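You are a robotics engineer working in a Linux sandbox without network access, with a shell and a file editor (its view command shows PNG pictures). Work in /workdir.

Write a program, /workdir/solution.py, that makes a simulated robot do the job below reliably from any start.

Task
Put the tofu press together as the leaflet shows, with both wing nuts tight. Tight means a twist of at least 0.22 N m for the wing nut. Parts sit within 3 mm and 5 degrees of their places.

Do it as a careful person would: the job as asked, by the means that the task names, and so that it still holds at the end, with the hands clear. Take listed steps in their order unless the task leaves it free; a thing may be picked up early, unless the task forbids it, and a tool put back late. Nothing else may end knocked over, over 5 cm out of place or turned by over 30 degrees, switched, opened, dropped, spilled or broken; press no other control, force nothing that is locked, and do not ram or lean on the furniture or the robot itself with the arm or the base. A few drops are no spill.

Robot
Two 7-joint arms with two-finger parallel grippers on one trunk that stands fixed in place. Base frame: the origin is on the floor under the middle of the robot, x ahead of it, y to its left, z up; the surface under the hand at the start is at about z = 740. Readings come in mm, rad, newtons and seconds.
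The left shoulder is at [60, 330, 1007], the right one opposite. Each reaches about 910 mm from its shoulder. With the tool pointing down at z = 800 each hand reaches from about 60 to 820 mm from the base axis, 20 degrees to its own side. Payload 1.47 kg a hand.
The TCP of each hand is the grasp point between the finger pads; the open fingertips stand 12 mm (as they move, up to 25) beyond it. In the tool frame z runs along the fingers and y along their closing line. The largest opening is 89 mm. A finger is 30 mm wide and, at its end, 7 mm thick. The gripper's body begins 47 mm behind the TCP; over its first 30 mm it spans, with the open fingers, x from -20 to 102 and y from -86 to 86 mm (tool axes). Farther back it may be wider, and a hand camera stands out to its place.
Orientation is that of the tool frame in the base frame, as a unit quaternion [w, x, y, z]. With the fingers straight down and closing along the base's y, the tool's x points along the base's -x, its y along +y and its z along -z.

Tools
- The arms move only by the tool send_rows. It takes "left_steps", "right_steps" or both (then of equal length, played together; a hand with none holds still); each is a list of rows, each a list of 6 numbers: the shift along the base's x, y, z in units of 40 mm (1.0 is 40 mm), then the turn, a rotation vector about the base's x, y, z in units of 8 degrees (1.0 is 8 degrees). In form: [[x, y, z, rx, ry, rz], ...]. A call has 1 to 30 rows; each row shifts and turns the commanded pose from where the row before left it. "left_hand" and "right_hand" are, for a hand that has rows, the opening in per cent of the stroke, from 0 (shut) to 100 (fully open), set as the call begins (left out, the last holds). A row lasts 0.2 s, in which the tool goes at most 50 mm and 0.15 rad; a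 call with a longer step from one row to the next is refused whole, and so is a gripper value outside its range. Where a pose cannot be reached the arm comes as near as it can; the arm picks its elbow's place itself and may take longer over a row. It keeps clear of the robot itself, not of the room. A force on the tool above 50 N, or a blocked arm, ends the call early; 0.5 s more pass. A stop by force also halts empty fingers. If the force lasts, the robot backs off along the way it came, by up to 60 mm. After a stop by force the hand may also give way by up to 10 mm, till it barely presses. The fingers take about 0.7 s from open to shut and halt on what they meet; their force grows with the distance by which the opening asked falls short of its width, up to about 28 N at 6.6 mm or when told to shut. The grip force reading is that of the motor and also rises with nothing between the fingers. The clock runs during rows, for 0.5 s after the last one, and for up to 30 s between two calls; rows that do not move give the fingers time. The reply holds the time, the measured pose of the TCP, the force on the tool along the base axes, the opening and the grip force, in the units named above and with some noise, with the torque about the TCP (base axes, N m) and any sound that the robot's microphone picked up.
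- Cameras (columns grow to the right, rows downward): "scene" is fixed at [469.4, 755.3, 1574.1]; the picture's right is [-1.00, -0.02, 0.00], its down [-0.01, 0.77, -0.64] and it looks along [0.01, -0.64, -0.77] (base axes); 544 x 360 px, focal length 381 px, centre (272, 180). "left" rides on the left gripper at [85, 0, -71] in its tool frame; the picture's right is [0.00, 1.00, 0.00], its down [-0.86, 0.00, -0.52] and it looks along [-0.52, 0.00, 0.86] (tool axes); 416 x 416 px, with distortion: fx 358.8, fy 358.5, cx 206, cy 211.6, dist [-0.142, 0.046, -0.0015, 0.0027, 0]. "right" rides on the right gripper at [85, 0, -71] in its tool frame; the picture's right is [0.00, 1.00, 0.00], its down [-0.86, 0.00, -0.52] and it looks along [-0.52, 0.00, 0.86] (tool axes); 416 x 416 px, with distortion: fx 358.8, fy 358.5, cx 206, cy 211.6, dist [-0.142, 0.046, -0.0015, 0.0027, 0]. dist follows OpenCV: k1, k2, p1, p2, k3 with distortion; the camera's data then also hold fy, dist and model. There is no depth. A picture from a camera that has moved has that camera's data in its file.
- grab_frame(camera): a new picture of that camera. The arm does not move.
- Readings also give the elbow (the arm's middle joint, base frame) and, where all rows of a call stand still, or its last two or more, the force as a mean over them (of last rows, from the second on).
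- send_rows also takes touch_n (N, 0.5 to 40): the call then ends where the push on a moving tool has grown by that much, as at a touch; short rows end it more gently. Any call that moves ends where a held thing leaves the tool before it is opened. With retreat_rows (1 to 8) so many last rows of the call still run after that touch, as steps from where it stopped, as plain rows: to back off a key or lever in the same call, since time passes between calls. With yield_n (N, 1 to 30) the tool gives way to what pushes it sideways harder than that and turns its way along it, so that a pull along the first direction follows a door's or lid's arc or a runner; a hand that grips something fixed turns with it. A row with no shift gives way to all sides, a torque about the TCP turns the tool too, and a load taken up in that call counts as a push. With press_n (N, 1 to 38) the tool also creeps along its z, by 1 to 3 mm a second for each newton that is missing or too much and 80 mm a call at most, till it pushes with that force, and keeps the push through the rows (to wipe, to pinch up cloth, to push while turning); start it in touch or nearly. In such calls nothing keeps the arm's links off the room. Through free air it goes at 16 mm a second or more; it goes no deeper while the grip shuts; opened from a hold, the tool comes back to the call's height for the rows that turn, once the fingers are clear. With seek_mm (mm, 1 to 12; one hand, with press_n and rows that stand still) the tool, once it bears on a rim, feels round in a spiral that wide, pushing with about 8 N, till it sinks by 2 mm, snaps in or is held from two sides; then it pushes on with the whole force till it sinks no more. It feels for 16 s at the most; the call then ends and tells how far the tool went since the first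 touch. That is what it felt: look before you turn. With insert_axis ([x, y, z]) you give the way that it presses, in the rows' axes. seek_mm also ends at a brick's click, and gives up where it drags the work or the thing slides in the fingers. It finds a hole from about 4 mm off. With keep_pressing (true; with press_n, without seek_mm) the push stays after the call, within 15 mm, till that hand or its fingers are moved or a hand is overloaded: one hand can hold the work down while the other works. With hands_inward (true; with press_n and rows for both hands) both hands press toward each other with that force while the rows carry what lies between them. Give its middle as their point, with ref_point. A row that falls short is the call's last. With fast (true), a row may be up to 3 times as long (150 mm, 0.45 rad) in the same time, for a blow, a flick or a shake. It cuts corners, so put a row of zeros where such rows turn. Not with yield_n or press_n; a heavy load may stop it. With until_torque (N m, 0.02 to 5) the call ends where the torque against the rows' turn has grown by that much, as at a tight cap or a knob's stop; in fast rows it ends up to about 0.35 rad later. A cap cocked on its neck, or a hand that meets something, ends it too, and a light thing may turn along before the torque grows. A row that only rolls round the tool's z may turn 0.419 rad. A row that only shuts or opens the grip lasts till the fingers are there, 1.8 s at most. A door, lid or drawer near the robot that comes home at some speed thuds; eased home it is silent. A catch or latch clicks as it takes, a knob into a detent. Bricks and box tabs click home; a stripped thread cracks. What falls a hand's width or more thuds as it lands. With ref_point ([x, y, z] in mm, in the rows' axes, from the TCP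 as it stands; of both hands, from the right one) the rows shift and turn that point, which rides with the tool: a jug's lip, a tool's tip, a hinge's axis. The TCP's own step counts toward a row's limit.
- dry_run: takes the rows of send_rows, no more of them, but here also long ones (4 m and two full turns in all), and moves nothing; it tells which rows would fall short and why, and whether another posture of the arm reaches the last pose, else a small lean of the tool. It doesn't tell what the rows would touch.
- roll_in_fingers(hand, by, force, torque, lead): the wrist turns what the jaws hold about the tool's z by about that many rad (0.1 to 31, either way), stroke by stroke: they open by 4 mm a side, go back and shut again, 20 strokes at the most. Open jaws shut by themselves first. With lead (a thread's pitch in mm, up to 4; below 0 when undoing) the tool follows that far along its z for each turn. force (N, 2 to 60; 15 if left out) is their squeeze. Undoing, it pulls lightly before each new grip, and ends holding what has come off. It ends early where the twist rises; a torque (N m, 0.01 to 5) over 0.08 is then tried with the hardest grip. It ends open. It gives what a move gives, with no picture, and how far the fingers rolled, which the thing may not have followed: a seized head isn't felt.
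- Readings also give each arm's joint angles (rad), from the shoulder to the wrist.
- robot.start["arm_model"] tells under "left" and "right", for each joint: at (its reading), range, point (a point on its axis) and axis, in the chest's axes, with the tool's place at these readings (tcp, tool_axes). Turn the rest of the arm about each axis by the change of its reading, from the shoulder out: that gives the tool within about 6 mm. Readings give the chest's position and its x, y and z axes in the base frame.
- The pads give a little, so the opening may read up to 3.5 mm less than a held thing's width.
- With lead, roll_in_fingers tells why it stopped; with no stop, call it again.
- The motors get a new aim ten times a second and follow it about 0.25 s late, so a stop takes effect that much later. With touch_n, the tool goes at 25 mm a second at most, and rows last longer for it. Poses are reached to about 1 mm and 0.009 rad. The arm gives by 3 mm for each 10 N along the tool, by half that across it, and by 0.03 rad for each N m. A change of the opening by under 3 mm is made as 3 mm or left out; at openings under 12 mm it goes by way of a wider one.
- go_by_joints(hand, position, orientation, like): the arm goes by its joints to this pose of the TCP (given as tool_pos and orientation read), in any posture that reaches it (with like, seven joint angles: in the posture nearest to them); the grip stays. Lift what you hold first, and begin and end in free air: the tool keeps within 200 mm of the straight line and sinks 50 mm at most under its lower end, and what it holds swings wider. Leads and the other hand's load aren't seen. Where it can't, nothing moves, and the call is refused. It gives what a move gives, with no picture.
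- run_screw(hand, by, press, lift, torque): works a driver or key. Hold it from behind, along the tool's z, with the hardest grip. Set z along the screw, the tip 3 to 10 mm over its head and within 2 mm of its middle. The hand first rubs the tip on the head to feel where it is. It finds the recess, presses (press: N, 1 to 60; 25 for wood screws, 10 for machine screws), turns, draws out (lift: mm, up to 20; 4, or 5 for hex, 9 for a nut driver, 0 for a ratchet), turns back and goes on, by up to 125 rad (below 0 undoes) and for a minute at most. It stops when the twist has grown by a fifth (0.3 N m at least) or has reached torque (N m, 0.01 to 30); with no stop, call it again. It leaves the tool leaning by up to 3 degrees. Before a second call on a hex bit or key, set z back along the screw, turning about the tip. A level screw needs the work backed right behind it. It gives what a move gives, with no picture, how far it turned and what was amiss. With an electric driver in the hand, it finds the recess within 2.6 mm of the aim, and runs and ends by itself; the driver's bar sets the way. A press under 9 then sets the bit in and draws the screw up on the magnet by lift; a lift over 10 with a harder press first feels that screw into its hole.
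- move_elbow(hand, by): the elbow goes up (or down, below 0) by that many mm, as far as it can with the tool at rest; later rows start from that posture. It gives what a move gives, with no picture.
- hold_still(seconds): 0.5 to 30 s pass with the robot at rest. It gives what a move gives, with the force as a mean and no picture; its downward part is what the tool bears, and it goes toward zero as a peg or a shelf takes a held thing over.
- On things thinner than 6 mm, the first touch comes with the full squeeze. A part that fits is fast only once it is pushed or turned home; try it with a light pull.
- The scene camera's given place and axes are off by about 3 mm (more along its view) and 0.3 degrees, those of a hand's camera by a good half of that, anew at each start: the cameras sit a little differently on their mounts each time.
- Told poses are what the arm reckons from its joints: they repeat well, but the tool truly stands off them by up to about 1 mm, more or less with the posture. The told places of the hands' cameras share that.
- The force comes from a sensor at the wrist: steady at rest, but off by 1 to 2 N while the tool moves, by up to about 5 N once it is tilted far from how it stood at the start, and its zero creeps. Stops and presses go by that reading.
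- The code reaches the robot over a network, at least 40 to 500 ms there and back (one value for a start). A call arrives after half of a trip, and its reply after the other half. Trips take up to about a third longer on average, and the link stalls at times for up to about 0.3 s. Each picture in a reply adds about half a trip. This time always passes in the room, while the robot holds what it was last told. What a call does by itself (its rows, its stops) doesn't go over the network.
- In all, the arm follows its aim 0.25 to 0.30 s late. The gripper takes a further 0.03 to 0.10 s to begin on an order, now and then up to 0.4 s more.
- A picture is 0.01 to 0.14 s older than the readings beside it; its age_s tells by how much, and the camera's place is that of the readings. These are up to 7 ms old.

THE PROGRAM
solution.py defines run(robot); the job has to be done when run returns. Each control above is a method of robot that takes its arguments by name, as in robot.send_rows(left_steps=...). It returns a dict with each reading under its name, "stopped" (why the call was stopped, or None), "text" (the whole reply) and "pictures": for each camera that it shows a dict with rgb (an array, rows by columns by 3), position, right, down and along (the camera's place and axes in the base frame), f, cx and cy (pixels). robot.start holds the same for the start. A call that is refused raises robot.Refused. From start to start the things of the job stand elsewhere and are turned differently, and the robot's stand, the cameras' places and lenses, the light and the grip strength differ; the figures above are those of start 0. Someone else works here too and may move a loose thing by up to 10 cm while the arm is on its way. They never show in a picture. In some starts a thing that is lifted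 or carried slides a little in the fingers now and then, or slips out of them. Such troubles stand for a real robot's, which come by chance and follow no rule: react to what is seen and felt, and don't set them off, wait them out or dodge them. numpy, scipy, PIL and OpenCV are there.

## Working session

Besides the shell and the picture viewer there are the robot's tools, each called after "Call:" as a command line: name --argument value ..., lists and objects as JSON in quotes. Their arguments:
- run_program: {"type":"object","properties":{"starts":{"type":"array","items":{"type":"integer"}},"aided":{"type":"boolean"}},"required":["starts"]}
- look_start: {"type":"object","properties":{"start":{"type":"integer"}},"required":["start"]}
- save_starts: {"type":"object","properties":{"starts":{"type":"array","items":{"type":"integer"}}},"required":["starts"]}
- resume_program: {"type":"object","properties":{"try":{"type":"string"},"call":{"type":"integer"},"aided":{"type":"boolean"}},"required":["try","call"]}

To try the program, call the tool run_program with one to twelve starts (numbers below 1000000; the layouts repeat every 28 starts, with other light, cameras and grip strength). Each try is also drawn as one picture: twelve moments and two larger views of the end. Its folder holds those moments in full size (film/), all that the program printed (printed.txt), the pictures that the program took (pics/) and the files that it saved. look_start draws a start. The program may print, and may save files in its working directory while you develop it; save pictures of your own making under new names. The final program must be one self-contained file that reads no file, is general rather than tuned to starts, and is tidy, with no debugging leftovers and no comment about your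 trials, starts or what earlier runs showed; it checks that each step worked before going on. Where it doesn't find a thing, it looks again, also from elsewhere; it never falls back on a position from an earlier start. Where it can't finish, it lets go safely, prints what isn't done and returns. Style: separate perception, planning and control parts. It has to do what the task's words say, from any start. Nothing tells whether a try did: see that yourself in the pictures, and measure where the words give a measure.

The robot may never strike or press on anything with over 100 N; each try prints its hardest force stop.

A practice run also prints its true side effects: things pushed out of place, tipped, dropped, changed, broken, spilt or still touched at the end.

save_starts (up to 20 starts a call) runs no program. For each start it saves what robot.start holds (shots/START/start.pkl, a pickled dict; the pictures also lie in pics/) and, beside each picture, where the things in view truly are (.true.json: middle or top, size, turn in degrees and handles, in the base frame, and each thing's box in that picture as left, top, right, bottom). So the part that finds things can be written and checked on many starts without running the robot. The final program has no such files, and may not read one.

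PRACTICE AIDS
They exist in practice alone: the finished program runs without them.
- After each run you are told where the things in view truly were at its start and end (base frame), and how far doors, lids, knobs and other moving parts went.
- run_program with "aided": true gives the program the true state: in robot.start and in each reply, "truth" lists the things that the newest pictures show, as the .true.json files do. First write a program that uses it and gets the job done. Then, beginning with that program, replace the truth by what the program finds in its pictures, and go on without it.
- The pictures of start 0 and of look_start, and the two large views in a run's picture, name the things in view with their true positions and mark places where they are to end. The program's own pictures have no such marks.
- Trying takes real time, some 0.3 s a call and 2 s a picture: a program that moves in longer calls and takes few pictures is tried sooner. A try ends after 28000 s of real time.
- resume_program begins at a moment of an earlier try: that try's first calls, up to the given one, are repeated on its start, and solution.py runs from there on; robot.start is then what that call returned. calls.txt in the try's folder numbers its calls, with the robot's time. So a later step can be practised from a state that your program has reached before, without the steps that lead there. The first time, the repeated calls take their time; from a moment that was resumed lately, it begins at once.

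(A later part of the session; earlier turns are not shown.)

```bash
cd /workdir && cat src/n_grasp.py
```

```text
class Grip:
    """A way to pinch a part: the tool's pose in the part's frame, at first and once the pads have squared it."""

    def __init__(self, hold, width, cost, skew=0, seats=True, firm=True):
        self.hold, self.width, self.cost, self.skew, self.seats, self.firm = hold, width, cost, skew, seats, firm
        pivot = pose((fingertip(width) - 10) * Z)
        self.first = hold @ pivot @ pose(R=turn(X, skew)) @ inv(pivot) if skew else hold


def pinches(axis, width, points, depths, sides=(0,), tilts=range(0, 360, 15), skews=(0,), cost=0.0, seats=True):
    """Grips that close along an axis on a point, which lies some depth up the pads and aside of their middle."""
    grips, ahead = [], -Z if abs(axis[2]) < 0.5 else Y
    for tilt, y in itertools.product(tilts, (axis, -axis)):
        z = turn(axis, tilt) @ ahead
        R = np.array([np.cross(y, z), y, z]).T
        for (point, extra), depth, side, skew in itertools.product(points.items(), depths, sides, skews):
            hold = pose(point - R @ [side, 0, fingertip(width) - depth], R)
            total = cost + extra + 3 * depths.index(depth) + 0.5 * abs(side) + (8 + 1.5 * abs(skew)) * bool(skew)
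            grips.append(Grip(hold, width, total, skew, seats))
    return grips


def both_ways(costs):
    """Points along a part's x, to either side of its middle, with their costs."""
    return {(k * x, y, z): cost for (x, y, z), cost in costs.items() for k in (-1, 1)}


def bar_grips():
    points = both_ways({(55, 0, 0): 0, (25, 0, 0): 2, (75, 0, 0): 4, (92, 0, 0): 8})
    grips = pinches(Y, 30, points, (6, 3), (0, 7, -7), skews=(0, 5, -5, 10, -10))
    for grip in grips:
        sees_a_hole = abs(apply(grip.hold, [85, 0, -71])[0]) > ROD_X + 5
        grip.cost += 0 if sees_a_hole else 25
    return grips + pinches(Z, 18, both_ways({(0, 8, 0): 0, (0, -8, 0): 0, (40, 8, 0): 3, (40, -8, 0): 3}), (6, 3),
                           cost=5, seats=False)


def wall_grips(points, depths, height):
    upright = pinches(Y, 10, both_ways(points), depths, skews=(0, 4, -4, 8, -8))
    return upright + pinches(Z, height, both_ways({(0, 0, 0): 0, (39, 0, 0): 2}), (3.5,), (0, 8, -8), cost=5, seats=False)


MIDDLE = {(0, 0, 0): 0}
GRIPS = {
    PLATE: pinches(Y, 58, both_ways({(0, 0, 0): 0, (25, 0, 0): 4}), (3, 2), (0, 8, -8, 12, -12)),
    LONG_WALL: wall_grips({(0, 0, 22): 0, (39, 0, 22): 4}, (15, 9), 68),
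    SHORT_WALL: wall_grips({(0, 0, 18): 0, (8, 0, 18): 2, (14, 0, 18): 4}, (11, 7, 3), 52),
    LID: pinches(Y, 20, {(0, 0, 27): 0}, (9, 5), (0, 7, -7)) + pinches(X, 35, {(0, 0, 27): 3}, (9, 5), (0, 7, -7))
    + pinches(Y, 58, {(0, 0, -31): 8}, (4,), seats=False) + pinches(X, 66, {(0, 0, -31): 8}, (4,), seats=False),
    BAR: bar_grips(),
    WASHER: [grip for yaw in range(0, 180, 15)
             for grip in pinches(turn(Z, yaw) @ X, 24.5, MIDDLE, (3, 5, 2), (0, 5, -5, 9, -9), range(0, 360, 18))]
    + pinches(Z, 8, MIDDLE, (-2, -5), (0, 6, -6, 10, -10), cost=5, seats=False),
    NUT: pinches(Y, 15.5, {(0, 0, -5): 0}, (4,), tilts=(0,))
    + pinches(X, 42, {(0, 0, 6): 0}, (5, 4, 3), (0, 3, -3, 6, -6, 9, -9), range(0, 360, 10), seats=False)
    + pinches(Y, 15.5, {(0, 0, -5): 6}, (5, 3), (0, 6, -6), seats=False)
    + pinches(Z, 22, {(0, 0, 0): 10}, (5, 3), (0, 4, -4), seats=False),
}
SELF_RIGHTING = {NUT: 24, WASHER: 45, BAR: 40, LID: 18, PLATE: 20}   # the lean from which a part falls into place
STAND_OFF = 55.0
MEETING = np.array([450.0, 0.0, 920.0])   # about where both hands reach well
BY_THE_WINGS = pose((fingertip(42) - 2) * Z, turn(Z, 90) @ DOWN)   # the tool in the frame of a nut that it turns


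def rough_grips(part):
    """Pinches from above on whatever a small part offers as it lies; it may turn in them."""
    if not part.kind.small:
        return []
    grips, points = [], apply(part.pose, part.kind.shape.edge)
    for yaw, pitch, side, depth in itertools.product(range(0, 360, 15), (0, 20, -20), (0, 6, -6, 11, -11),
                                                     (8, 5, 2, -2)):
        frame = pose(part.pose[:3, 3], yawed(yaw, pitch)) @ pose([side, 0, depth])
        local = apply(inv(frame), points)
        local = local[(np.abs(local[:, 0]) < 13) & (local[:, 2] < -1.5)]
        if len(local) > 0.15 * len(points):
            low, high = local[:, 1].min(), local[:, 1].max()
            ends = [local[np.abs(local[:, 1] - y) < 0.7][:, ::2] for y in (low, high)]
            askew = np.degrees(np.arctan2(np.linalg.norm(ends[0][:, None] - ends[1], axis=2).min(), high - low))
            margin = min(np.minimum(15 - np.abs(end[:, 0]), -end[:, 1]).max() for end in ends)
            tool = frame @ pose([0, (low + high) / 2, -fingertip(high - low)])
            cost = 10 + 0.4 * askew + 3 * max(0, 5 - margin) + 0.3 * abs(side) + 0.5 * (8 - depth)
            grips.append(Grip(inv(part.pose) @ tool, 2 * np.ceil((high - low) / 2), cost, seats=False, firm=False))
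    return grips


class Plan:
    """Which arm takes a part how (from the other's hand, if there is a giver), and where it brings it from how far above."""

    def __init__(self, cost, arm, grip, opening, giver=None):
        self.cost, self.arm, self.grip, self.opening, self.giver = cost, arm, grip, opening, giver
        self.goal = self.rise = self.seat = None

    def leading_to(self, goal, cost, rise=None):
        plan = copy.copy(self)
        plan.goal, plan.cost, plan.rise = goal, cost, rise
        return plan


def lean_cost(tools):
    lean = np.degrees(np.arccos(np.clip(-tools[..., 2, 2], -1, 1)))
    return np.where(lean < 68, 0.14 * lean + 0.3 * np.maximum(lean - 40, 0), np.inf)


def tightness(obstacles, tools, widths, moves):
    """The cost of little room for the hand at tool poses and after some moves; below it 2 mm less will do."""
    room = np.zeros(len(tools))
    for width in np.unique(widths):
        i = np.flatnonzero(widths == width)
        room[i] = 8.0
        for move in moves:
            i = i[room[i] >= 2.4]
            if len(i):
                room[i] = np.minimum(room[i], obstacles.clearance(hand_shape(width), pose(2 * Z) @ move(tools[i]), 8.0))
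    return np.where(room >= 2.4, 1.2 * (8 - room), np.inf)


def drawn_back(*distances):
    return [lambda tools, d=d: backed(tools, d) for d in distances]


def lifted(*heights):
    return [lambda tools, h=h: pose(h * Z) @ tools for h in heights]


def cheapest(costs, count):
    order = np.argsort(costs)[:count]
    return order[np.isfinite(costs[order])]


def pick_plans(part, grips, arms, obstacles):
    """The ways in which the arms can take a part as it lies, the best first."""
    tools = part.pose @ np.array([grip.first for grip in grips])
    costs = np.array([grip.cost for grip in grips]) + lean_cost(tools)
    costs[~np.any([arm.kinematics.may_reach(tools) for arm in arms], 0)] = np.inf
    order = cheapest(costs, 3000)
    grips, tools, costs = [grips[i] for i in order], tools[order], costs[order]
    widths, itself = np.array([grip.width for grip in grips]), Solids([(part.kind.shape, part.pose)])
    best, openings = np.full(len(grips), np.inf), widths.copy()
    for spare, extra in ((14, 0), (8, 3)):
        wide = np.minimum(widths + spare, STROKE)
        cost = extra + tightness(obstacles[None], tools, wide, drawn_back(0, 15, 35, STAND_OFF))
        cost += tightness(itself, pose(-2 * Z) @ tools, wide, drawn_back(0)) * 0.01
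        openings, best = np.where(cost < best, wide, openings), np.minimum(cost, best)
    costs = costs + best + 0.01 * tightness(obstacles[None], tools, widths + 1, drawn_back(0) + lifted(12))
    plans = []
    for arm in arms:
        order = cheapest(np.where(arm.kinematics.may_reach(tools), costs, np.inf), 700)
        if len(order):
            ends = backed(tools[order], STAND_OFF)
            effort = np.max([strain(arm.kinematics, T, obstacles[arm])
                             for T in (tools[order], ends, pose(20 * Z) @ tools[order])], 0)
            effort[obstacles[arm].clearance(body_shape(), ends, 5.0) < 4] = np.inf
            plans += [Plan(costs[i] + e + part.blame(arm, grips[i]), arm, grips[i], openings[i])
                      for i, e in zip(order, effort) if np.isfinite(e)]
    return sorted(plans, key=lambda plan: plan.cost)


def best_plan(picks, goals_of, obstacles, rises):
    """The cheapest pick together with a goal, from goals_of(grip), at which the hand can let go."""
    best, pairs = None, []
    for n, pick in enumerate(picks):
        if best is None or pick.cost < best.cost:
            pairs += [(pick, goal, extra) for goal, extra in goals_of(pick.grip)]
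        if len(pairs) < 300 and n + 1 < len(picks):
            continue
        for arm in dict.fromkeys(pick.arm for pick, _, _ in pairs):
            mine = [pair for pair in pairs if pair[0].arm is arm]
            tools = np.array([goal @ pick.grip.hold for pick, goal, _ in mine])
            costs = np.array([pick.cost + extra for pick, _, extra in mine]) + lean_cost(tools)
            widths = np.array([pick.grip.width + 10 for pick, _, _ in mine])
            i = np.flatnonzero((costs < (best.cost if best else np.inf)) & arm.kinematics.may_reach(tools))
            room = tightness(obstacles[arm], tools[i], widths[i], drawn_back(0, 20, 45) + lifted(10, 25, rises[0]))
            i, room = i[np.isfinite(room)], room[np.isfinite(room)]
            if len(i):
                low, *high = (strain(arm.kinematics, pose(h * Z) @ tools[i], obstacles[arm]) for h in (0, *rises))
                totals = costs[i] + room + np.maximum(low, high) + 5 * np.arange(len(rises))[:, None]
                level, k = np.unravel_index(np.argmin(totals), totals.shape)
                if totals[level, k] < (best.cost if best else np.inf):
                    pick, goal, _ = mine[i[k]]
                    best = pick.leading_to(goal, totals[level, k], rises[level])
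        pairs = []
    return best


def meeting_attitude(giver, second, yaw=0, tilt=0):
    """A part's pose, round the origin, at which two hands that hold it both come from above and from their own sides."""
    a, b = giver.grip.hold[:3, 2], second.hold[:3, 2]
    across, down, inward = unit(a - b), unit(a + b), -np.sign(giver.arm.home[1, 3]) * Y
    R = np.array([np.cross(inward, -Z), inward, -Z]).T @ np.array([np.cross(across, down), across, down])
    return pose(R=turn(Z, yaw) @ turn(X, tilt) @ R) @ pose(-(giver.grip.hold + second.hold)[:3, 3] / 2)


def meeting_strain(giver, taker, seconds, poses, obstacles):
    """How awkward it is for both arms to hold a part at these poses, the taker by these holds."""
    return sum(np.maximum(*(strain(arm.kinematics, backed(tools, back), obstacles) for back in (0, STAND_OFF)))
               for arm, tools in ((giver.arm, poses @ giver.grip.hold), (taker, poses @ seconds)))


def passing_plans(part, arms, obstacles):
    """The ways in which a hand can get a part, by a grip that seats it, from the other hand; the best first."""
    square = [grip for grip in GRIPS[part.kind] if not grip.skew]
    seconds = [grip for grip in square if grip.seats and abs(grip.hold[2, 2]) > 0.7 and np.isfinite(
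        min(lean_cost(pose(R=S) @ grip.hold) for S in part.kind.symmetry))]
    seconds = sorted(seconds, key=lambda grip: grip.cost - 5 * abs(grip.hold[2, 2]))[:120]
    holds, widths = np.array([grip.hold for grip in seconds]), np.array([grip.width + 14 for grip in seconds])
    picks, plans = pick_plans(part, square, arms, obstacles), []
    for giving, taker in (arms, arms[::-1]):
        pairs = []
        for giver in [pick for pick in picks if pick.arm is giving][:40]:
            hand = Solids([(hand_shape(giver.grip.width + 10), backed(giver.grip.hold, back)) for back in (0, 45)])
            apart = np.degrees(np.arccos(np.clip(holds[:, :3, 2] @ giver.grip.hold[:3, 2], -1, 1)))
            room = np.where((apart > 50) & (apart < 135), 0.05 * np.abs(apart - 90), np.inf)
            for i in np.flatnonzero(np.isfinite(room)):
                clear = hand.clearance(hand_shape(widths[i]), [holds[i], backed(holds[i], 40)], 25.0).min()
                if clear > 6:
                    pairs.append((giver.cost + seconds[i].cost + room[i] + 0.6 * (25 - clear), giver, i))
        for i in {pair[2] for pair in pairs}:
            options = sorted((pair for pair in pairs if pair[2] == i), key=lambda pair: pair[0])[:4]
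            for cost, giver, _ in options:
                poses = np.array([shifted(meeting_attitude(giver, seconds[i], yaw), MEETING) for yaw in (0, 30, -30)])
                cost += meeting_strain(giver, taker, holds[i], poses, Solids([])).min()
                if np.isfinite(cost):
                    plans.append(Plan(cost + part.blame(taker, seconds[i]), taker, seconds[i], widths[i], giver))
    return sorted(plans, key=lambda plan: plan.cost)


def plan_meeting(scene, part, plan, obstacles):
    """Complete a plan with the place where the hands meet: low, and rather not over the press."""
    giver, second = plan.giver, plan.grip.hold
    poses = np.array([shifted(meeting_attitude(giver, plan.grip, yaw, tilt), MEETING + shift)
                      for yaw in (0, 30, -30) for tilt in (0, 20, -20)
                      for shift in itertools.product((-80, 0, 80), (-180, -90, 0, 90, 180), (-70, -20, 40))])
    costs = meeting_strain(giver, plan.arm, second, poses, obstacles) + 0.04 * (poses[:, 2, 3] - scene.table_z)
    costs += 0.05 * np.maximum(0, 230 - np.linalg.norm(poses[:, :2, 3] - scene.base[:2, 3], axis=1))
    both = Shape().add(part.kind.shape).add(hand_shape(giver.opening), giver.grip.hold)
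    for back in (0, STAND_OFF):
        both.add(hand_shape(plan.opening), backed(second, back))
    for i in cheapest(costs, len(costs)):
        if obstacles.clearance(both, [poses[i]])[0] > 25:
            plan.giver = giver.leading_to(poses[i], costs[i])
            return plan
    return None


def plan_seating(scene, part, picks, obstacles):
    """The best of some picks that puts a part on a free seat; a washer may slide down the last bit by itself."""
    kind, seats = part.kind, scene.free_seats(part.kind)
    goals = [(raised(scene.base @ seat.pose, above) @ pose(R=turn(Z, yaw) @ S), above * (kind is WASHER))
             for seat in seats for yaw in (range(0, 360, 20) if kind.small else (0,))
             for S in kind.symmetry[::2 if kind.small else 1] for above in {WASHER: (0, 7), NUT: (7,)}.get(kind, (0,))]
    plan = best_plan(picks, lambda grip: [(T, cost) for T, cost in goals if T[2] @ grip.hold[:, 2] < -0.37], obstacles,
                     (seats[0].entry + 45, seats[0].entry + 22))
    if plan:
        plan.seat = min(seats, key=lambda seat: gap(scene.base @ seat.pose, plan.goal)[0])
        plan.goal = pose((scene.base @ plan.seat.pose)[:3, 3], plan.goal[:3, :3])
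        if kind is NUT:
            roll = plan.arm.kinematics.solve([plan.goal @ plan.grip.hold])[0][0, 6]
            plan.goal = plan.goal @ pose(R=expm((1.7 - roll) * Z))
    return plan


def plan_turning(nut, arms, obstacles):
    """The arm that turns a nut best, and its pose on the wings with room for a long stroke."""
    tools, options = np.array([nut @ pose(R=turn(Z, yaw)) @ BY_THE_WINGS for yaw in (0, 180)]), []
    for arm in arms:
        rolls = arm.kinematics.solve(tools)[0][:, 6]
        k = np.argmin(np.abs((rolls - 0.7 + np.pi) % (2 * np.pi) - np.pi))
        halfway = tools[k] @ pose(R=expm(rolls[k] * Z))
        options.append((strain(arm.kinematics, [halfway, backed(halfway, 25)], obstacles).max(), arm, tools[k]))
    cost, arm, tool = min(options, key=lambda option: option[0])
    if not np.isfinite(cost):
        raise Trouble("no hand can reach the wing nut")
    return arm, tool


def free_places(scene, part, arms):
    """Level poses on the mat where a part has room round it and is handy for its seat, each with a cost."""
    kind, obstacles = part.kind, Solids(scene.things([part]) + scene.walls)
    seat = (scene.base @ scene.free_seats(kind)[0].pose)[:2, 3]
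    shoulder = min((arm.kinematics.shoulder[:2] for arm in arms), key=lambda at: np.linalg.norm(at - seat))
    grid = itertools.product(np.arange(-390, 391, 30), np.arange(-135, 136, 15))
    spots = apply(scene.mat, [(x, y, -kind.corners[:, 2].min()) for x, y in grid])
    poses = np.array([pose(p, turn(Z, yaw)) for p in spots for yaw in ((0,) if kind.small else range(0, 180, 30))])
    reach = np.abs(kind.corners).max(0)
    if kind.small:
        reach[:2] = kind.radius
    footprint = Shape().box(-reach, reach)
    corners = (inv(scene.mat) @ poses)[:, :2] @ np.c_[footprint.corners()[0], np.ones(8)].T
    poses = poses[(np.abs(corners).max(2) < np.subtract(MAT_HALF, 25 if kind.small else 0)).all(1)]
    room = obstacles.clearance(footprint, poses, 70.0)
    costs = np.where(room < 12, np.inf, 0.45 * (70 - room)) + 0.05 * np.maximum(np.abs(poses[:, 0, 3] - 490) - 70, 0)
    costs += 0.01 * np.linalg.norm(poses[:, :3, 3] - part.pose[:3, 3], axis=1)
    costs += 0.2 * np.maximum(np.linalg.norm(poses[:, :2, 3] - shoulder, axis=1) - 600, 0)
    best = best_apart(poses[:, :3, 3], poses[:, :3, :3], -costs, 70, 20, 6 if kind.small else 12)
    turns = range(0, 360, 30) if kind.small else (0, 180)
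    return [(poses[i] @ pose(R=turn(Z, yaw)), costs[i]) for i in best if np.isfinite(costs[i]) for yaw in turns]


@functools.lru_cache(None)
def hand_corners(width):
    return np.vstack([hand_shape(width + spare).corners().reshape(-1, 3) for spare in (0, 10)])


def lowest_pose(kind, grip, attitude):
    """A part in this attitude over a free place, as low as it and the hand can go; and how far it then falls."""
    rest = -(kind.corners @ attitude[2]).min()
    height = max(rest, 1.0 - apply(pose(R=attitude) @ grip.hold, hand_corners(grip.width))[:, 2].min())
    return pose((height + kind.corners[:, 2].min()) * Z, attitude), height - rest


def upright_attitudes(part, grip):
    """Attitudes from which a part falls upright, leaning so as to bring the hand more above it; with costs."""
    for S in part.kind.symmetry[::2]:
        fingers = S @ grip.hold[:3, 2]
        for lean in np.linspace(0, SELF_RIGHTING.get(part.kind, 0), 4):
            if lean == 0 or lean < angle(fingers, -Z):
                yield turn(np.cross(fingers, -Z) + 1e-9 * X, lean) @ S, 0.25 * lean


def lying_attitudes(part, grip):
    """A part's attitude levelled on its nearest side, and as it is; with costs."""
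    R = part.pose[:3, :3]
    up = R[:, np.argmax(np.abs(R[2]))]
    options = [(swing(up * np.sign(up[2]), Z) @ R, 0), (R, 6)]
    return [(turn(Z, -heading(A)) @ A, cost) for A, cost in options[not grip.firm:]]


def resting_goals(scene, part, attitudes, arms):
    """A function that gives for a grip the poses, with costs, in which it can set a part down in the open."""
    places = free_places(scene, part, arms)

    @functools.lru_cache(None)
    def goals_of(grip):
        options = []
        for attitude, cost in attitudes(part, grip):
            T, fall = lowest_pose(part.kind, grip, attitude)
            lean = lean_cost(T @ grip.hold)
            if fall < 5 and np.isfinite(lean):
                options.append((cost + 2 * fall + lean, cost + 2 * fall, T))
        if not options:
            return []
        _, cost, T = min(options, key=lambda option: option[0])
        return [(place @ T, cost + extra) for place, extra in places]

    return goals_of


def plan_setting_down(scene, part, grips, attitudes, arms, obstacles):
    """How to take a part with one of these grips and set it down in the open in one of these attitudes."""
    goals_of = resting_goals(scene, part, attitudes, arms)
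    grips = [grip for grip in grips if np.isfinite(lean_cost(part.pose @ grip.first)) and goals_of(grip)]
    return best_plan(pick_plans(part, grips, arms, obstacles)[:120], goals_of, obstacles, (40,)) if grips else None


def plan_putting_back(scene, arm, obstacles):
    """Where an arm can set down what it holds."""
    part, grip = arm.held, Grip(inv(arm.in_hand), round(arm.held_width), 0)
    for attitudes in (upright_attitudes, lying_attitudes):
        plan = best_plan([Plan(0, arm, grip, None)], resting_goals(scene, part, attitudes, [arm]), {arm: obstacles}, (40,))
        if plan:
            return plan
    raise Trouble(f"there is no place for the {part.kind.name}")


def plan_next(scene, kind, arms, obstacles_without):
    """The next part of a kind to take, and where to: to its seat, else to stand upright, else into the open."""
    obstacles = {part: obstacles_without(part) for part in scene.loose(kind)}

    def straight(part):
        picks = pick_plans(part, [grip for grip in GRIPS[kind] if grip.seats], arms, obstacles[part])
        return plan_seating(scene, part, picks, obstacles[part])

    def righted(part):
        return plan_setting_down(scene, part, GRIPS[kind], upright_attitudes, arms, obstacles[part])

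    def passed(part):
        picks = passing_plans(part, arms, obstacles[part])
        plan = (plan_seating(scene, part, picks, obstacles[part])
                or best_plan(picks, resting_goals(scene, part, upright_attitudes, arms), obstacles[part], (40,)))
        return plan and plan_meeting(scene, part, plan, obstacles[part][None])

    def moved(part):
        return plan_setting_down(scene, part, GRIPS[kind] + rough_grips(part), lying_attitudes, arms, obstacles[part])

    def options(planner, parts):
        return [(plan, part) for part in parts for plan in [planner(part)] if plan]

    found = options(straight, obstacles)
    if all(plan.cost > 50 for plan, _ in found):
        found += options(righted, [part for part in obstacles if not found or abs(part.pose[2, 2]) < 0.97])
    if all(plan.cost > 60 for plan, _ in found) and not kind.small:
        found += options(passed, [part for part in obstacles if part.pose[2, 2] < 0.9])
    found = found or options(moved, obstacles)
    if not found:
        raise Trouble(f"there is no way to take the {kind.name}")
    return min(found, key=lambda option: option[0].cost + 15 * (option[0].seat is None))
```

```bash
cd /workdir && cat src/c_models.py && cat devhooks.py resume.py rec.py sub.py && sed -n 1,137p src/b_shapes.py | grep -n "def \|class \|\"\"\"" 
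```

```text
TABLE_Z = 740.0                 # a first guess; the level is measured from the press base
MAT_HALF, MAT_THICKNESS = (420.0, 160.0), 14.0
BASE_THICKNESS, LEAFLET_HEIGHT = 22.0, 320.0
BASE_TOP = MAT_THICKNESS + BASE_THICKNESS
ROD_X, ROD_TOP = 125.0, 117.0   # from the middle of the base's top face
THREAD_PITCH = 1.25
STROKE = 89.0
HALF_TURN = [np.eye(3), turn(Z, 180)]
ON_EDGE = pose(R=turn(X, 90))


class Kind:
    """A sort of part: its shape, the turns that leave it alike, and the ways it may lie."""

    def __init__(self, name, shape, ups, step, symmetry=HALF_TURN, is_round=False, perches=(0,)):
        self.name, self.shape, self.ups, self.step = name, shape, unit(ups), step
        self.symmetry, self.is_round, self.perches = symmetry, is_round, perches
        self.corners = shape.corners().reshape(-1, 3)
        self.radius = np.linalg.norm(self.corners, axis=1).max()
        self.small = self.radius < 30
        self.skin = shape.skin(min(9.0, self.radius / 3.5))

    def attitudes(self, askew=False):
        """Rotations that cover the ways in which such a part may lie: by itself or, askew, on other things."""
        count, found = int(np.clip(self.radius * 0.7, 18, 90)) // 2 * 2, []
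        rolled = [turn(axis, a) @ Z for axis in (X, Y)[:1 + (self.radius < 60)] for a in range(0, 181, 18)]
        for up in rolled if askew and not self.small else self.ups:
            alike = any(np.allclose(S @ up, up) for S in self.symmetry[1:])
            yaws = np.arange(count // 2 if alike else count) * 360 / count
            found += [turn(Z, a) @ swing(up, Z) for a in (yaws[:1] if alike and self.is_round else yaws)]
        return np.array(found)

    def nearest(self, T, like):
        """The pose that looks the same as T and is turned most like the other."""
        R = max((T[:3, :3] @ S for S in self.symmetry), key=lambda R: np.trace(R.T @ like[:3, :3]))
        if self.is_round:
            axis = R[:, 2] * np.sign(R[:, 2] @ like[:3, 2] + 1e-9)
            R = swing(like[:3, 2], axis) @ like[:3, :3]
        return pose(T[:3, 3], R)


def leaning(*tilts, count=4):
    """Directions that lean from z by these angles, all round half of the compass."""
    return [turn(Z, 180 * i / count) @ turn(Y, t) @ Z for t in tilts for i in range(count)]


def slab(shape, a, b, low, high):
    return shape.box([-a, -b, low], [a, b, high]).prism(rectangle(a, b), low, high)


def wall_shape(length, height, notches, frame):
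    a, h, floor = length / 2, height / 2, height / 2 - 27.3
    shape = Shape("light").box([-a, -h, -5], [a, floor, 5], frame)
    outline, end = [(-a, -h), (a, -h), (a, h)], a
    for x in notches:
        side = [(6.9, h), (5.55, h - 2.6), (5.55, floor)]
        outline += [(x + u, v) for u, v in side] + [(x - u, v) for u, v in side[::-1]]
        shape.box([x + 6, floor, -5], [end, h, 5], frame)
        end = x - 6
    return shape.box([-a, floor, -5], [end, h, 5], frame).prism(outline + [(-a, h)], -5, 5, frame)


def base_shape():
    shape = Shape("dark", 5).box([-150, -70, -BASE_THICKNESS], [150, 70, 0]).prism(rectangle(149.9, 69.9), -19, 0)
    for k in (-1, 1):
        shape.opening(rectangle(100.7, 5.6, (0, 35 * k)), 0)
        shape.box([k * ROD_X - 3.6, -3.6, 0], [k * ROD_X + 3.6, 3.6, ROD_TOP])
        shape.box([k * ROD_X - 7, -7, 0], [k * ROD_X + 7, 7, 6])
    return shape


def plate_shape():
    shape = slab(Shape("white", 4), 83, 29, -4, 4)
    return shape.bore(3.5, (39, 0), -4, 4).bore(3.5, (-39, 0), -4, 4)


def lid_shape():
    shape = slab(Shape("light", 2.5), 33, 29, -37, -25).box([-17.5, -10, -25], [17.5, 10, 37])
    return shape.prism(rectangle(17.5, 9.8), -25, 36.6, knob=True)


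def bar_shape():
    shape = slab(Shape("dark", 4), 144.9, 14.9, -9, 9)
    return shape.bore(4.75, (ROD_X, 0), -9, 9).bore(4.75, (-ROD_X, 0), -9, 9)


def washer_shape():
    return Shape("white", 2).rod(12.4, -4, 4).prism(circle(12.35, n=32), -3.85, 3.85).bore(4.8, (0, 0), -3.85, 3.85)


def nut_shape():
    shape = Shape("brass", 1.5).rod(7.5, -11, -0.2, n=4).prism(circle(7.6), -11, -0.2).bore(4.6, (0, 0), -11, -0.2)
    wing = [(7, -8.8), (19, -3), (21, 7), (20.3, 9.6), (18, 11), (13.5, 11), (11.5, 9.8), (7, 1)]
    for R in HALF_TURN:
        frame = pose(R=R) @ ON_EDGE
        shape.prism(wing, -1.75, 1.75, frame)
        shape.box([6, -4, -1.75], [19, 1, 1.75], frame).box([12, 0, -1.75], [20, 10.3, 1.75], frame)
    return shape


EITHER_FACE = HALF_TURN + [turn(X, 180), turn(Y, 180)]
BASE = Kind("press base", base_shape(), [Z], 12)
PLATE = Kind("drain plate", plate_shape(), [Z], 7, EITHER_FACE, perches=(7, 0))
LONG_WALL = Kind("long wall", wall_shape(200, 68, (78, 0, -78), ON_EDGE), [Z, Y], 6)
SHORT_WALL = Kind("short wall", wall_shape(114, 52, (35, -35), inv(ON_EDGE)), [Z, Y], 5)
LID = Kind("pressing lid", lid_shape(), [Z, *leaning(19), turn(X, 73) @ Z, turn(Y, 76) @ Z], 7)
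BAR = Kind("press bar", bar_shape(), [Z, Y, turn(X, 25) @ Z, turn(X, 60) @ Z], 7, EITHER_FACE)
WASHER = Kind("nylon washer", washer_shape(), [Z, *leaning(30, 55, 90, count=1)], 3, EITHER_FACE, is_round=True)
NUT = Kind("wing nut", nut_shape(), [Z, -Z, *leaning(30, 150), *leaning(60, 90, 120, count=6)], 3)
MAT = slab(Shape("mat", 12), *MAT_HALF, -MAT_THICKNESS, 0)
TABLE = Shape().box([-1500, -1500, -60], [1500, 1500, 0])


def rack_shape(kind):
    """The blocks or rails that hold a part of this kind at first, in the part's frame."""
    x, y, low, high = {PLATE: (60, 39, -11, -4), LONG_WALL: (70, 14, -34, -23), SHORT_WALL: (49, 14, -26, -15)}[kind]
    shape = Shape()
    for k in (-1, 1):
        for near, far in [(-y, y)] if kind is PLATE else [(5.5, y), (-y, -5.5)]:
            shape.box([k * x - 7, near, low], [k * x + 7, far, high])
    return shape


def fingertip(width):
    """How far the fingertips stand beyond the TCP at this opening."""
    return np.sqrt(55 ** 2 - (width / 2 - 9) ** 2) - 30


def finger_shape(width):
    shape, w, tip = Shape(), width / 2, fingertip(width)
    for k in (-1, 1):
        shape.box([-15.5, k * w, tip - 40], [15.5, k * (w + 7), tip])
        shape.box([-9, k * (w + 7), tip - 45], [9, k * (w + 14), tip - 9])
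        shape.box([-14, k * (0.8 * w + 3), tip - 72], [14, k * (w + 18), tip - 40])
        shape.box([-8, k * (w + 18), tip - 80], [8, k * (w + 34), tip - 47])
        shape.box([-8, k * (w + 34), tip - 88], [8, k * (0.8 * w + 53), tip - 59])
    return shape


def pad_outline(width):
    """The edges of the open fingers that their camera sees against the room."""
    shape, w, tip = Shape("black", 1.5), width / 2, fingertip(width)
    for k in (-1, 1):
        shape.line(np.array([11, k * w, tip - 1]), np.array([-10, k * w, tip - 1]), -k * Y, Z)
        shape.line(np.array([-14.5, k * w, tip - 6]), np.array([-14.5, k * w, tip - 26]), -k * Y, -X)
        for _ in range(4):
            shape.line(np.array([14.3, k * (w + 2.5), tip]), np.array([14.3, k * (w + 5.5), tip]), X, Z)
    return shape


def body_shape():
    shape = Shape().box([-22, -52, -75], [29, 52, -45]).box([-33, -52, -125], [36, 52, -75])
    shape.box([-39, -48, -185], [39, 48, -125]).box([-50, -50, -290], [50, 50, -185])
    shape.box([-57, -18, -119], [-33, 18, -81])
    return shape.box([74, -15, -98], [113, 15, -64]).box([36, -6, -126], [74, 6, -92])


def hand_shape(width):
    """The whole hand, its body with a margin."""
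    return finger_shape(width).add(body_shape(), grow=2.0)


class Seat:
    """Where a part belongs on the base, how far above that it meets its guides, and how far above it is safely in."""

    def __init__(self, kind, at, entry, inside, yaw=0):
        self.kind, self.pose, self.entry, self.inside = kind, pose(at, turn(Z, yaw)), entry, inside


SEATS = [Seat(PLATE, (0, 0, 4), 6.5, 2.2),
         *[Seat(LONG_WALL, (0, y, 26), 16, 2.2) for y in (35, -35)],
         *[Seat(SHORT_WALL, (x, 0, 34), 24.7, 3, 90) for x in (78, 0, -78)],
         *[Seat(LID, (x, 0, 45), 52, 4) for x in (39, -39)],
         Seat(BAR, (0, 0, 91), 35, 4),
         *[Seat(WASHER, (x, 0, 104), 17, 11) for x in (ROD_X, -ROD_X)],
         *[Seat(NUT, (x, 0, 119), 9, 10.5) for x in (ROD_X, -ROD_X)]]




import pickle, time, os
np.set_printoptions(precision=2, suppress=True, linewidth=200)
RD = np.r_[1, 1, 1, [180 / np.pi] * 3]
_S = dict(n=0, t=0.0, k=0, last=None)
RESUMED = None
def _fmt(x):
    if isinstance(x, (float, np.floating)): return ('%.2f' if abs(x) < 1 else '%.1f') % x
    if isinstance(x, np.ndarray): return '[' + ' '.join('%.1f' % v for v in x.ravel()) + ']'
    if isinstance(x, (list, tuple)): return '(' + ' '.join(map(_fmt, x)) + ')'
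    return str(x)
def trace(*a):
    with open('trace.txt', 'a') as f:
        print('%d' % _S['n'], *map(_fmt, a), file=f)
_KINDS = {k.name: k for k in (BASE, PLATE, LONG_WALL, SHORT_WALL, LID, BAR, WASHER, NUT)}
def checkpoint(job):
    sc = job.scene
    if sc.mat is None: return
    box = lambda L: [(s.frames, s.halves, T) for s, T in L]
    st = dict(n=_S['n'], start=_S['start'], table_z=sc.table_z, base=sc.base, mat=sc.mat, racks=box(sc.racks), walls=box(sc.walls),
              parts=[(p.kind.name, p.pose, SEATS.index(p.seat) if p.seat else None, p.on_base, p.inspected) for p in sc.parts],
              lens=[(a.lens.error, a.lens.mat_colour) for a in job.mover.arms])
    with open('states.pkl', 'ab') as f: pickle.dump(st, f)
def load_state(job, st):
    def shapes(L):
        out = []
        for fr, h, T in L:
            s = Shape(); s.frames, s.halves = fr, h; out.append((s, T))
        return out
    sc = job.scene; sc.table_z, sc.base, sc.mat, sc.racks, sc.walls, sc.unexplored = st['table_z'], st['base'], st['mat'], shapes(st['racks']), shapes(st['walls']), []
    for k, T, i, ob, ins in st['parts']:
        p = Part(_KINDS[k], T); p.seat, p.on_base, p.inspected = None if i is None else SEATS[i], ob, ins; sc.parts.append(p)
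    for a, (e, c) in zip(job.mover.arms, st['lens']): a.lens.error, a.lens.mat_colour = e, c
def inject(handler, arm): pass
def restore(job):
    s = dict(job.mover.link.robot.start); s.pop('truth', None)
    s['pictures'] = {k: dict(s['pictures'][k], rgb=np.zeros((416, 416, 0), np.uint8)) for k in ('left', 'right')}
    _S['start'] = s
    if RESUMED:
        load_state(job, RESUMED); job.mover.link.readings = dict(job.mover.link.robot.now); _S['n'] = RESUMED['n']
def record(link, control, arguments, reply):
    _S['n'] += 1; _S['t'] = reply.get('time', _S['t'])
    if reply.get('stopped') and 'as much as was asked' not in reply['stopped']:
        trace('   STOP', reply['stopped'][:200])
    for line in reply.get('text', '').split('\n'):
        if 'sound' in line or 'heard' in line or 'microphone' in line:
            trace('   SOUND', line[:200])
    if control != 'grab_frame':
        with open('log.pkl', 'ab') as f:
            pickle.dump((_S['n'], control, arguments, {k: v for k, v in reply.items() if k not in ('pictures',)}), f)
    else:
        side = arguments['camera']; p = dict(reply['pictures'][side]); p['rgb'] = cv2.imencode('.png', p['rgb'])[1]
        with open('pictures.pkl', 'ab') as f:
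            pickle.dump((_S['n'], side, p, {k: v for k, v in link.readings.items() if k not in ('pictures', 'text', 'arm_model', 'truth')}, reply.get('truth')), f)
def sketch(tag, views, placed):
    ims = []
    for v in views:
        im = cv2.resize(v.image[..., ::-1].astype(np.uint8), None, fx=2, fy=2, interpolation=cv2.INTER_CUBIC)
        for i, (sh, T) in enumerate(placed):
            m = EdgeMatch(sh, T, v, Solids(placed[:i] + placed[i + 1:]), 1.5)
            for u, s in zip(v.project(apply(T, m.local)), m.support):
                cv2.circle(im, tuple(((u + .5) * 2 - .5).round().astype(int)), 1, ((0, 255, 0) if i else (255, 255, 0)) if s > .5 else (0, 0, 255), -1)
        ims.append(im)
    cv2.imwrite('k%04d_%s.jpg' % (_S['n'], tag), np.hstack(ims), [1, 80])
    with open('fits.pkl', 'ab') as f:
        names = {id(k.shape): k.name for k in (BASE, PLATE, LONG_WALL, SHORT_WALL, LID, BAR, WASHER, NUT)}
        pickle.dump((_S['n'], tag, [v.lens.error for v in views], [(names[id(s)], T) for s, T in placed]), f)
# usage: resume.py run call  -> builds solution.py to go on from the last checkpoint at or before that call
import sys,pickle,base64,zlib,glob,os
d=glob.glob('runs/'+sys.argv[1])[0]; S=[]
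with open(d+'/states.pkl','rb') as h:
    while True:
        try: S.append(pickle.load(h))
        except EOFError: break
st=[s for s in S if s['n']<=int(sys.argv[2])][-1]
open('tmp/res.py','w').write('''import base64,zlib
RESUMED=pickle.loads(zlib.decompress(base64.b64decode(%r)))
_run=run
class _Proxy:
    def __init__(s,r): s._r=r; s.start=RESUMED['start']; s.now=r.start if 'left_tool_pos' in r.start else r.send_rows(left_steps=[[0]*6])
    def __getattr__(s,k): return getattr(s._r,k)
def run(robot): _run(_Proxy(robot))
'''%base64.b64encode(zlib.compress(pickle.dumps(st))).decode())
os.system('python build.py dev tmp/res.py '+' '.join(sys.argv[3:])); print('resume',d.split('/')[1],'call',st['n'])
from dev import *
def stream(f):
    out=[]
    if not os.path.exists(f): return out
    with open(f,'rb') as h:
        while True:
            try: out.append(pickle.load(h))
            except EOFError: return out
def tool_of(r,side):
    w,x,y,z=r[side+'_orientation']; return pose(r[side+'_tool_pos'],Rotation.from_quat([x,y,z,w]).as_matrix())
class Rec:
    def __init__(s,run):
        s.dir=glob.glob(f'runs/{run}')[0]; s.pics={r[0]:r for r in stream(s.dir+'/pictures.pkl')}; s.fits={r[0]:r for r in stream(s.dir+'/fits.pkl')}; s.L={}
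        s.err={}
        for n,r in s.fits.items():
            if n in s.pics: s.err[s.pics[n][1]]=r[2][-1]
        for n in sorted(s.pics)[:13]: s.view(n)
    def view(s,n):
        _,side,p,r,_=s.pics[n]; p=dict(p); p['rgb']=cv2.imdecode(p['rgb'],1); T=tool_of(r,side)
        if side not in s.L: s.L[side]=Lens(p,T); s.L[side].error=s.err.get(side,np.zeros(6))
        return View(s.L[side],p,T,r[side+'_gripper_width'])
    def placed(s,n): return [(KN[k].shape,T) for k,T in s.fits[n][3]]
def sub(f,*pairs):
    s=open(f).read()
    for a,b in zip(pairs[::2],pairs[1::2]):
        assert a in s,(f,a); s=s.replace(a,b)
    open(f,'w').write(s)
def cut(f,start,end,new):
    s=open(f).read(); i=s.index(start); j=s.index(end,i+1) if end else len(s)
    open(f,'w').write(s[:i]+new+s[j:])
4:class Shape:
5:    """A rigid body: boxes that fill it, and points along its edges with the faces that meet there."""
7:    def __init__(self, colour=None, spacing=3.0):
13:    def box(self, low, high, frame=np.eye(4)):
19:    def rod(self, radius, low, high, at=(0, 0), n=6):
25:    def line(self, a, b, face_a, face_b, smooth=False, inner=False):
34:    def prism(self, outline, low, high, frame=np.eye(4), knob=False):
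35:        """The edges of an anticlockwise outline drawn out along the frame's z; a knob is rounded and has no foot."""
48:    def opening(self, outline, height, facing=1):
49:        """The rim of a hole or groove in a face that looks up (or down)."""
55:    def bore(self, radius, at, low, high):
59:    def add(self, other, T=np.eye(4), grow=0.0):
60:        """Take in the boxes of another shape."""
65:    def corners(self):
69:    def skin(self, spacing):
70:        """Points all over the boxes."""
79:class Solids:
80:    """The boxes of several placed shapes, for distances and lines of sight."""
82:    def __init__(self, placed):
88:    def distance(self, points, reach=60.0):
89:        """Signed distance of each point from the nearest box, counted up to reach."""
99:    def clearance(self, shape, poses, reach=30.0):
100:        """For each pose of a shape, how far it is at least from all the boxes, counted up to reach."""
115:    def hides(self, points, eye, grow=0.0, lead=0.4):
116:        """Which points lie behind some box as seen from the eye."""
129:def circle(radius, at=(0, 0), n=20):
134:def rectangle(a, b, at=(0, 0)):
```

```bash
cd /workdir && sed -n 76,128p src/b_shapes.py && cat src/k_kin.py && cat t_log.py t_j.py t_zoom.py && ls runs && ls runs/014_start3 | head -80
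```

```text
        return points[Solids([(self, np.eye(4))]).distance(points) > -0.5]


class Solids:
    """The boxes of several placed shapes, for distances and lines of sight."""

    def __init__(self, placed):
        placed = list(placed)
        frames = np.concatenate([T @ s.frames for s, T in placed] + [np.zeros((0, 4, 4))])
        self.halves = np.concatenate([s.halves for s, _ in placed] + [np.zeros((0, 3))])
        self.R, self.p = frames[:, :3, :3], frames[:, :3, 3]

    def distance(self, points, reach=60.0):
        """Signed distance of each point from the nearest box, counted up to reach."""
        flat = points.reshape(-1, 3)
        best = np.full(len(flat), reach)
        spans = (np.abs(self.R) @ self.halves[..., None])[..., 0] + reach
        near = ((self.p + spans > flat.min(0)) & (self.p - spans < flat.max(0))).all(1)
        for R, p, h in zip(self.R[near], self.p[near], self.halves[near]):
            out = np.abs(R.T @ flat.T - (p @ R)[:, None]) - h[:, None]
            best = np.minimum(best, np.sqrt((np.maximum(out, 0) ** 2).sum(0)) + np.minimum(out.max(0), 0))
        return best.reshape(points.shape[:-1])

    def clearance(self, shape, poses, reach=30.0):
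        """For each pose of a shape, how far it is at least from all the boxes, counted up to reach."""
        F = np.asarray(poses)[:, None] @ shape.frames
        centres, radii = F[..., :3, 3], np.linalg.norm(shape.halves, axis=1)
        best = np.full(len(F), reach)
        for B, p, h in zip(self.R, self.p, self.halves):
            outside = np.maximum(np.abs((centres - p) @ B) - h, 0)
            i, j = np.nonzero((outside ** 2).sum(2) < (radii + reach) ** 2)
            if len(i):
                own, d = F[i, j, :3, :3].transpose(0, 2, 1) @ B, (centres[i, j] - p) @ B
                crossed = np.cross(own[:, :, None], np.eye(3)).reshape(-1, 9, 3)
                axes = np.concatenate([own, np.broadcast_to(np.eye(3), own.shape), unit(crossed + 1e-7)], 1)
                spans = np.abs(axes) @ h + (np.abs(axes @ own.transpose(0, 2, 1)) * shape.halves[j, None]).sum(2)
                np.minimum.at(best, i, (np.abs(axes @ d[..., None])[..., 0] - spans).max(1))
        return best

    def hides(self, points, eye, grow=0.0, lead=0.4):
        """Which points lie behind some box as seen from the eye."""
        if not len(self.p) or not len(points):
            return np.zeros(len(points), bool)
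        rays = points - eye
        length = np.linalg.norm(rays, axis=1)
        origin = np.einsum("bij,bi->bj", self.R, eye - self.p)[..., None]
        way = self.R.transpose(0, 2, 1) @ (rays / length[:, None]).T
        scale = 1 / np.where(np.abs(way) < 1e-9, 1e-9, way)
        middle, spread = -origin * scale, (self.halves[..., None] + grow) * np.abs(scale)
        enter, leave = (middle - spread).max(1), (middle + spread).min(1)
        return ((enter < leave) & (enter < length - lead) & (leave > 0)).any(0)


# ======================================================================================
# Planning: postures, viewpoints, routes and grasps.
# ======================================================================================
class Kinematics:
    """Forward and inverse kinematics of one arm, for many postures at once."""

    def __init__(self, start, side):
        model = start["arm_model"][side]
        chest = pose(start["chest position"], orthonormal(np.array(start["chest axes"]).T))
        self.zero = np.array(model["at"], float)
        self.limits = np.array(model["range"], float)
        self.points = apply(chest, model["point"])
        self.axes = unit(np.array(model["axis"]) @ chest[:3, :3].T)
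        self.tool = chest @ pose(model["tcp"], orthonormal(np.array(model["tool_axes"]).T))
        self.skews = np.array([np.cross(np.eye(3), a) for a in self.axes])
        self.shoulder = self.points[0]

    def forward(self, q):
        """Tool poses, and a point on and the direction of every joint axis."""
        R, t = np.tile(np.eye(3), (len(q), 1, 1)), np.zeros((len(q), 3))
        points, axes = np.empty((2, len(q), 7, 3))
        for i, K in enumerate(self.skews):
            points[:, i], axes[:, i] = R @ self.points[i] + t, R @ self.axes[i]
            a = (q[:, i] - self.zero[i])[:, None, None]
            R = R @ (np.eye(3) + np.sin(a) * K + (1 - np.cos(a)) * (K @ K))
            t = points[:, i] - R @ self.points[i]
        T = np.tile(np.eye(4), (len(q), 1, 1))
        T[:, :3, :3], T[:, :3, 3] = R, t
        return T @ self.tool, points, axes

    def track(self, q, goals, rounds):
        """Joint angles near q that reach the goals with the elbow up, and what is missing (mm)."""
        q = np.array(q, float)
        for _ in range(rounds):
            T, points, axes = self.forward(q)
            spin = logm(goals[:, :3, :3] @ T[:, :3, :3].transpose(0, 2, 1))
            error = np.hstack([goals[:, :3, 3] - T[:, :3, 3], 200 * spin])
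            J = np.concatenate([np.cross(axes, T[:, None, :3, 3] - points), 200 * axes], 2)
            ease = np.zeros_like(q)
            ease[:, 2] = -0.1 * np.sin(q[:, 2])
            rest = error - np.einsum("nij,ni->nj", J, ease)
            step = ease + (J @ np.linalg.solve(J.transpose(0, 2, 1) @ J + 100 * np.eye(6), rest[..., None]))[..., 0]
            q += step / np.maximum(1, np.abs(step).max(1, keepdims=True) / 0.5)
            q[:, :6] = np.clip(q[:, :6], self.limits[:6, 0] + 0.1, self.limits[:6, 1] - 0.1)
        return q, np.linalg.norm(error, axis=1)

    def solve(self, goals):
        """Natural postures for the goals, and how much reach each has to spare (mm; below 0: none)."""
        goals = np.array(goals)
        out = goals[:, :3, 3] - 247 * goals[:, :3, 2] - self.shoulder
        seed = np.tile([0, 0.1, 0, 1.6, 0, 1.4, 0], (len(goals), 1))
        seed[:, 0] = np.arctan2(out[:, 1], out[:, 0]) * np.sign(self.axes[0, 2])
        T, _, axes = self.forward(seed)
        roll = np.arctan2(np.einsum("ni,ni->n", goals[:, :3, 0], T[:, :3, 1]),
                          np.einsum("ni,ni->n", goals[:, :3, 0], T[:, :3, 0]))
        seed[:, 6] = roll * np.sign(np.einsum("ni,ni->n", axes[:, 6], T[:, :3, 2]))
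        q, missing = self.track(seed, goals, 22)
        q[:, 6] = (q[:, 6] + np.pi) % (2 * np.pi) - np.pi
        spare = 649 - np.linalg.norm(self.forward(q)[1][:, 4] - self.shoulder, axis=1)
        return q, np.where(missing < 1.5, spare, -missing)

    def may_reach(self, goals):
        return np.linalg.norm(goals[:, :3, 3] - 247 * goals[:, :3, 2] - self.shoulder, axis=1) < 725

    def path(self, q, start, goal, stride=40.0, spin=0.14, roll_rate=0.3):
        """Poses from start to goal along a straight line, rolling the way the last joint allows."""
        tip = logm(swing(start[:3, 2], goal[:3, 2]))
        rest = (expm(tip) @ start[:3, :3]).T @ goal[:3, :3]
        roll = np.arctan2(rest[1, 0], rest[0, 0])
        shift = goal[:3, 3] - start[:3, 3]

        def at(s, r):
            return pose(start[:3, 3] + s * shift, expm(s * tip) @ start[:3, :3] @ expm(s * r * Z))

        if np.linalg.norm(shift) > 30 or abs(roll) + np.linalg.norm(tip) > 0.3:
            rolls = [roll, roll - 2 * np.pi * (np.sign(roll) or 1)]
            qs = np.array([q, q])
            for s in np.linspace(0, 1, 13)[1:]:
                qs, _ = self.track(qs, np.array([at(s, r) for r in rolls]), 2)
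            roll = rolls[int(abs(qs[0, 6]) > abs(qs[1, 6]) + 0.25)]
        only_rolls = np.linalg.norm(tip) < 0.03 and np.linalg.norm(shift) < 2
        turning = np.hypot(np.linalg.norm(tip), roll) / (roll_rate if only_rolls else spin)
        n = int(np.ceil(max(1, np.linalg.norm(shift) / stride, turning)))
        return [at((i + 1) / n, roll) for i in range(n)]


import sys
from rec import *
L=stream(glob.glob('runs/'+sys.argv[1])[0]+'/log.pkl')
for n,c,arg,r in L:
    if int(sys.argv[2])<=n<=int(sys.argv[3]):
        s='left' if 'left_steps' in arg or arg.get('hand')=='left' else 'right'
        rows=np.array(arg.get(s+'_steps',[[0]*6])); T=tool_of(r,s)
        print(n,s[0],len(rows),(rows.sum(0)*[40,40,40,8,8,8]).round(1).tolist(),'->',T[:3,3].round(1).tolist(),'F',r[s+'_ft_force'],'T',r[s+'_ft_torque'],'w',r[s+'_gripper_width'],r[s+'_finger_force'],'t%.1f'%r['time'],(r['stopped'] or '')[11:60], {k:v for k,v in arg.items() if 'steps' not in k})
import sys
from rec import *
L=stream(glob.glob('runs/'+sys.argv[1])[0]+'/log.pkl')
from types import SimpleNamespace
st=stream(glob.glob('runs/'+sys.argv[1])[0]+'/states.pkl')[0]['start']
K={s:Kinematics(st,s) for s in('left','right')}
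a,b=int(sys.argv[2]),int(sys.argv[3])
for n,c,arg,r in L:
    if a<=n<=b:
        s='left' if 'left_steps' in arg or arg.get('hand')=='left' else 'right'
        T=tool_of(r,s); q=np.array(r[s+'_joint angles']); qn=K[s].solve([T])[0][0]
        if len(sys.argv)>4 and abs(q[2]-qn[2])<float(sys.argv[4]): continue
        print(n,s[0],len(arg.get(s+'_steps',[])),T[:3,3].round(),q.round(2),'nat',qn[[0,2,6]].round(2),np.round(r[s+'_elbow']),(r['stopped'] or '')[:60])
from rec import *
def zoom(v,placed,centre,half=80,sc=4,k=0):
    im=cv2.resize(v.image[...,::-1].astype(np.uint8),None,fx=sc,fy=sc,interpolation=cv2.INTER_CUBIC)
    for i,(sh,T) in enumerate(placed[:k+1]):
        m=EdgeMatch(sh,T,v,Solids(placed[:i]+placed[i+1:]),1.5)
        for u,s in zip(v.project(apply(T,m.local)),m.support): cv2.circle(im,tuple(((u+.5)*sc-.5).round().astype(int)),1,(255,0,0) if s>.5 else (0,0,255),-1)
    im=cv2.copyMakeBorder(im,*[half*sc]*4,0); c=np.clip(v.project(centre),0,479).astype(int)*sc
    return im[c[1]:c[1]+2*half*sc,c[0]:c[0]+2*half*sc]
if __name__=='__main__':
    R=Rec(sys.argv[1]); half=int(sys.argv[2]); ims=[]
    for n in map(int,sys.argv[3:]):
        P=R.placed(n); ims.append(zoom(R.view(n),P,P[0][1][:3,3],half,max(1,320//half)))
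    cv2.imwrite('tmp/m.png',np.hstack(ims))
002_start1
004_start17
005_start0
006_start1
007_start1
008_start0
008_start2
009_start32
009_start35
009_start38
009_start44
009_start48
009_start49
009_start52
009_start55
010_start12
011_start12
012_start1
012_start3
013_start1
014_start3
calls.txt
film
film.png
fits.pkl
k0055_confirm.jpg
k0063_align.jpg
k0065_align.jpg
k0077_align.jpg
k0079_align.jpg
k0087_align.jpg
k0090_align.jpg
k0092_align.jpg
k0104_seated.jpg
k0108_seated.jpg
k0114_review.jpg
k0120_confirm.jpg
k0127_align.jpg
k0130_align.jpg
k0143_seated.jpg
k0147_confirm.jpg
k0155_align.jpg
k0157_align.jpg
k0170_seated.jpg
k0174_confirm.jpg
k0181_align.jpg
k0183_align.jpg
k0190_seated.jpg
k0196_review.jpg
k0199_confirm.jpg
k0207_align.jpg
k0209_align.jpg
k0220_seated.jpg
k0224_confirm.jpg
k0232_align.jpg
k0234_align.jpg
k0243_seated.jpg
k0246_confirm.jpg
k0252_align.jpg
k0254_align.jpg
k0265_seated.jpg
k0268_confirm.jpg
k0277_align.jpg
k0279_align.jpg
k0287_seated.jpg
k0290_confirm.jpg
k0297_align.jpg
k0299_align.jpg
k0310_seated.jpg
k0322_inspect.jpg
k0335_inspect.jpg
k0338_confirm.jpg
k0344_align.jpg
k0347_align.jpg
k0359_align.jpg
k0362_align.jpg
k0373_seated.jpg
k0377_confirm.jpg
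k0384_align.jpg
k0387_align.jpg
k0395_align.jpg
k0397_align.jpg
k0408_seated.jpg
k0417_inspect.jpg
k0425_inspect.jpg
k0428_confirm.jpg
k0434_align.jpg
k0436_align.jpg
k0448_seated.jpg
k0454_seated.jpg
k0654_seated.jpg
k0659_seated.jpg
k0662_seated.jpg
log.pkl
pics
pictures.pkl
printed.txt
solution.py
states.pkl
trace.txt
```

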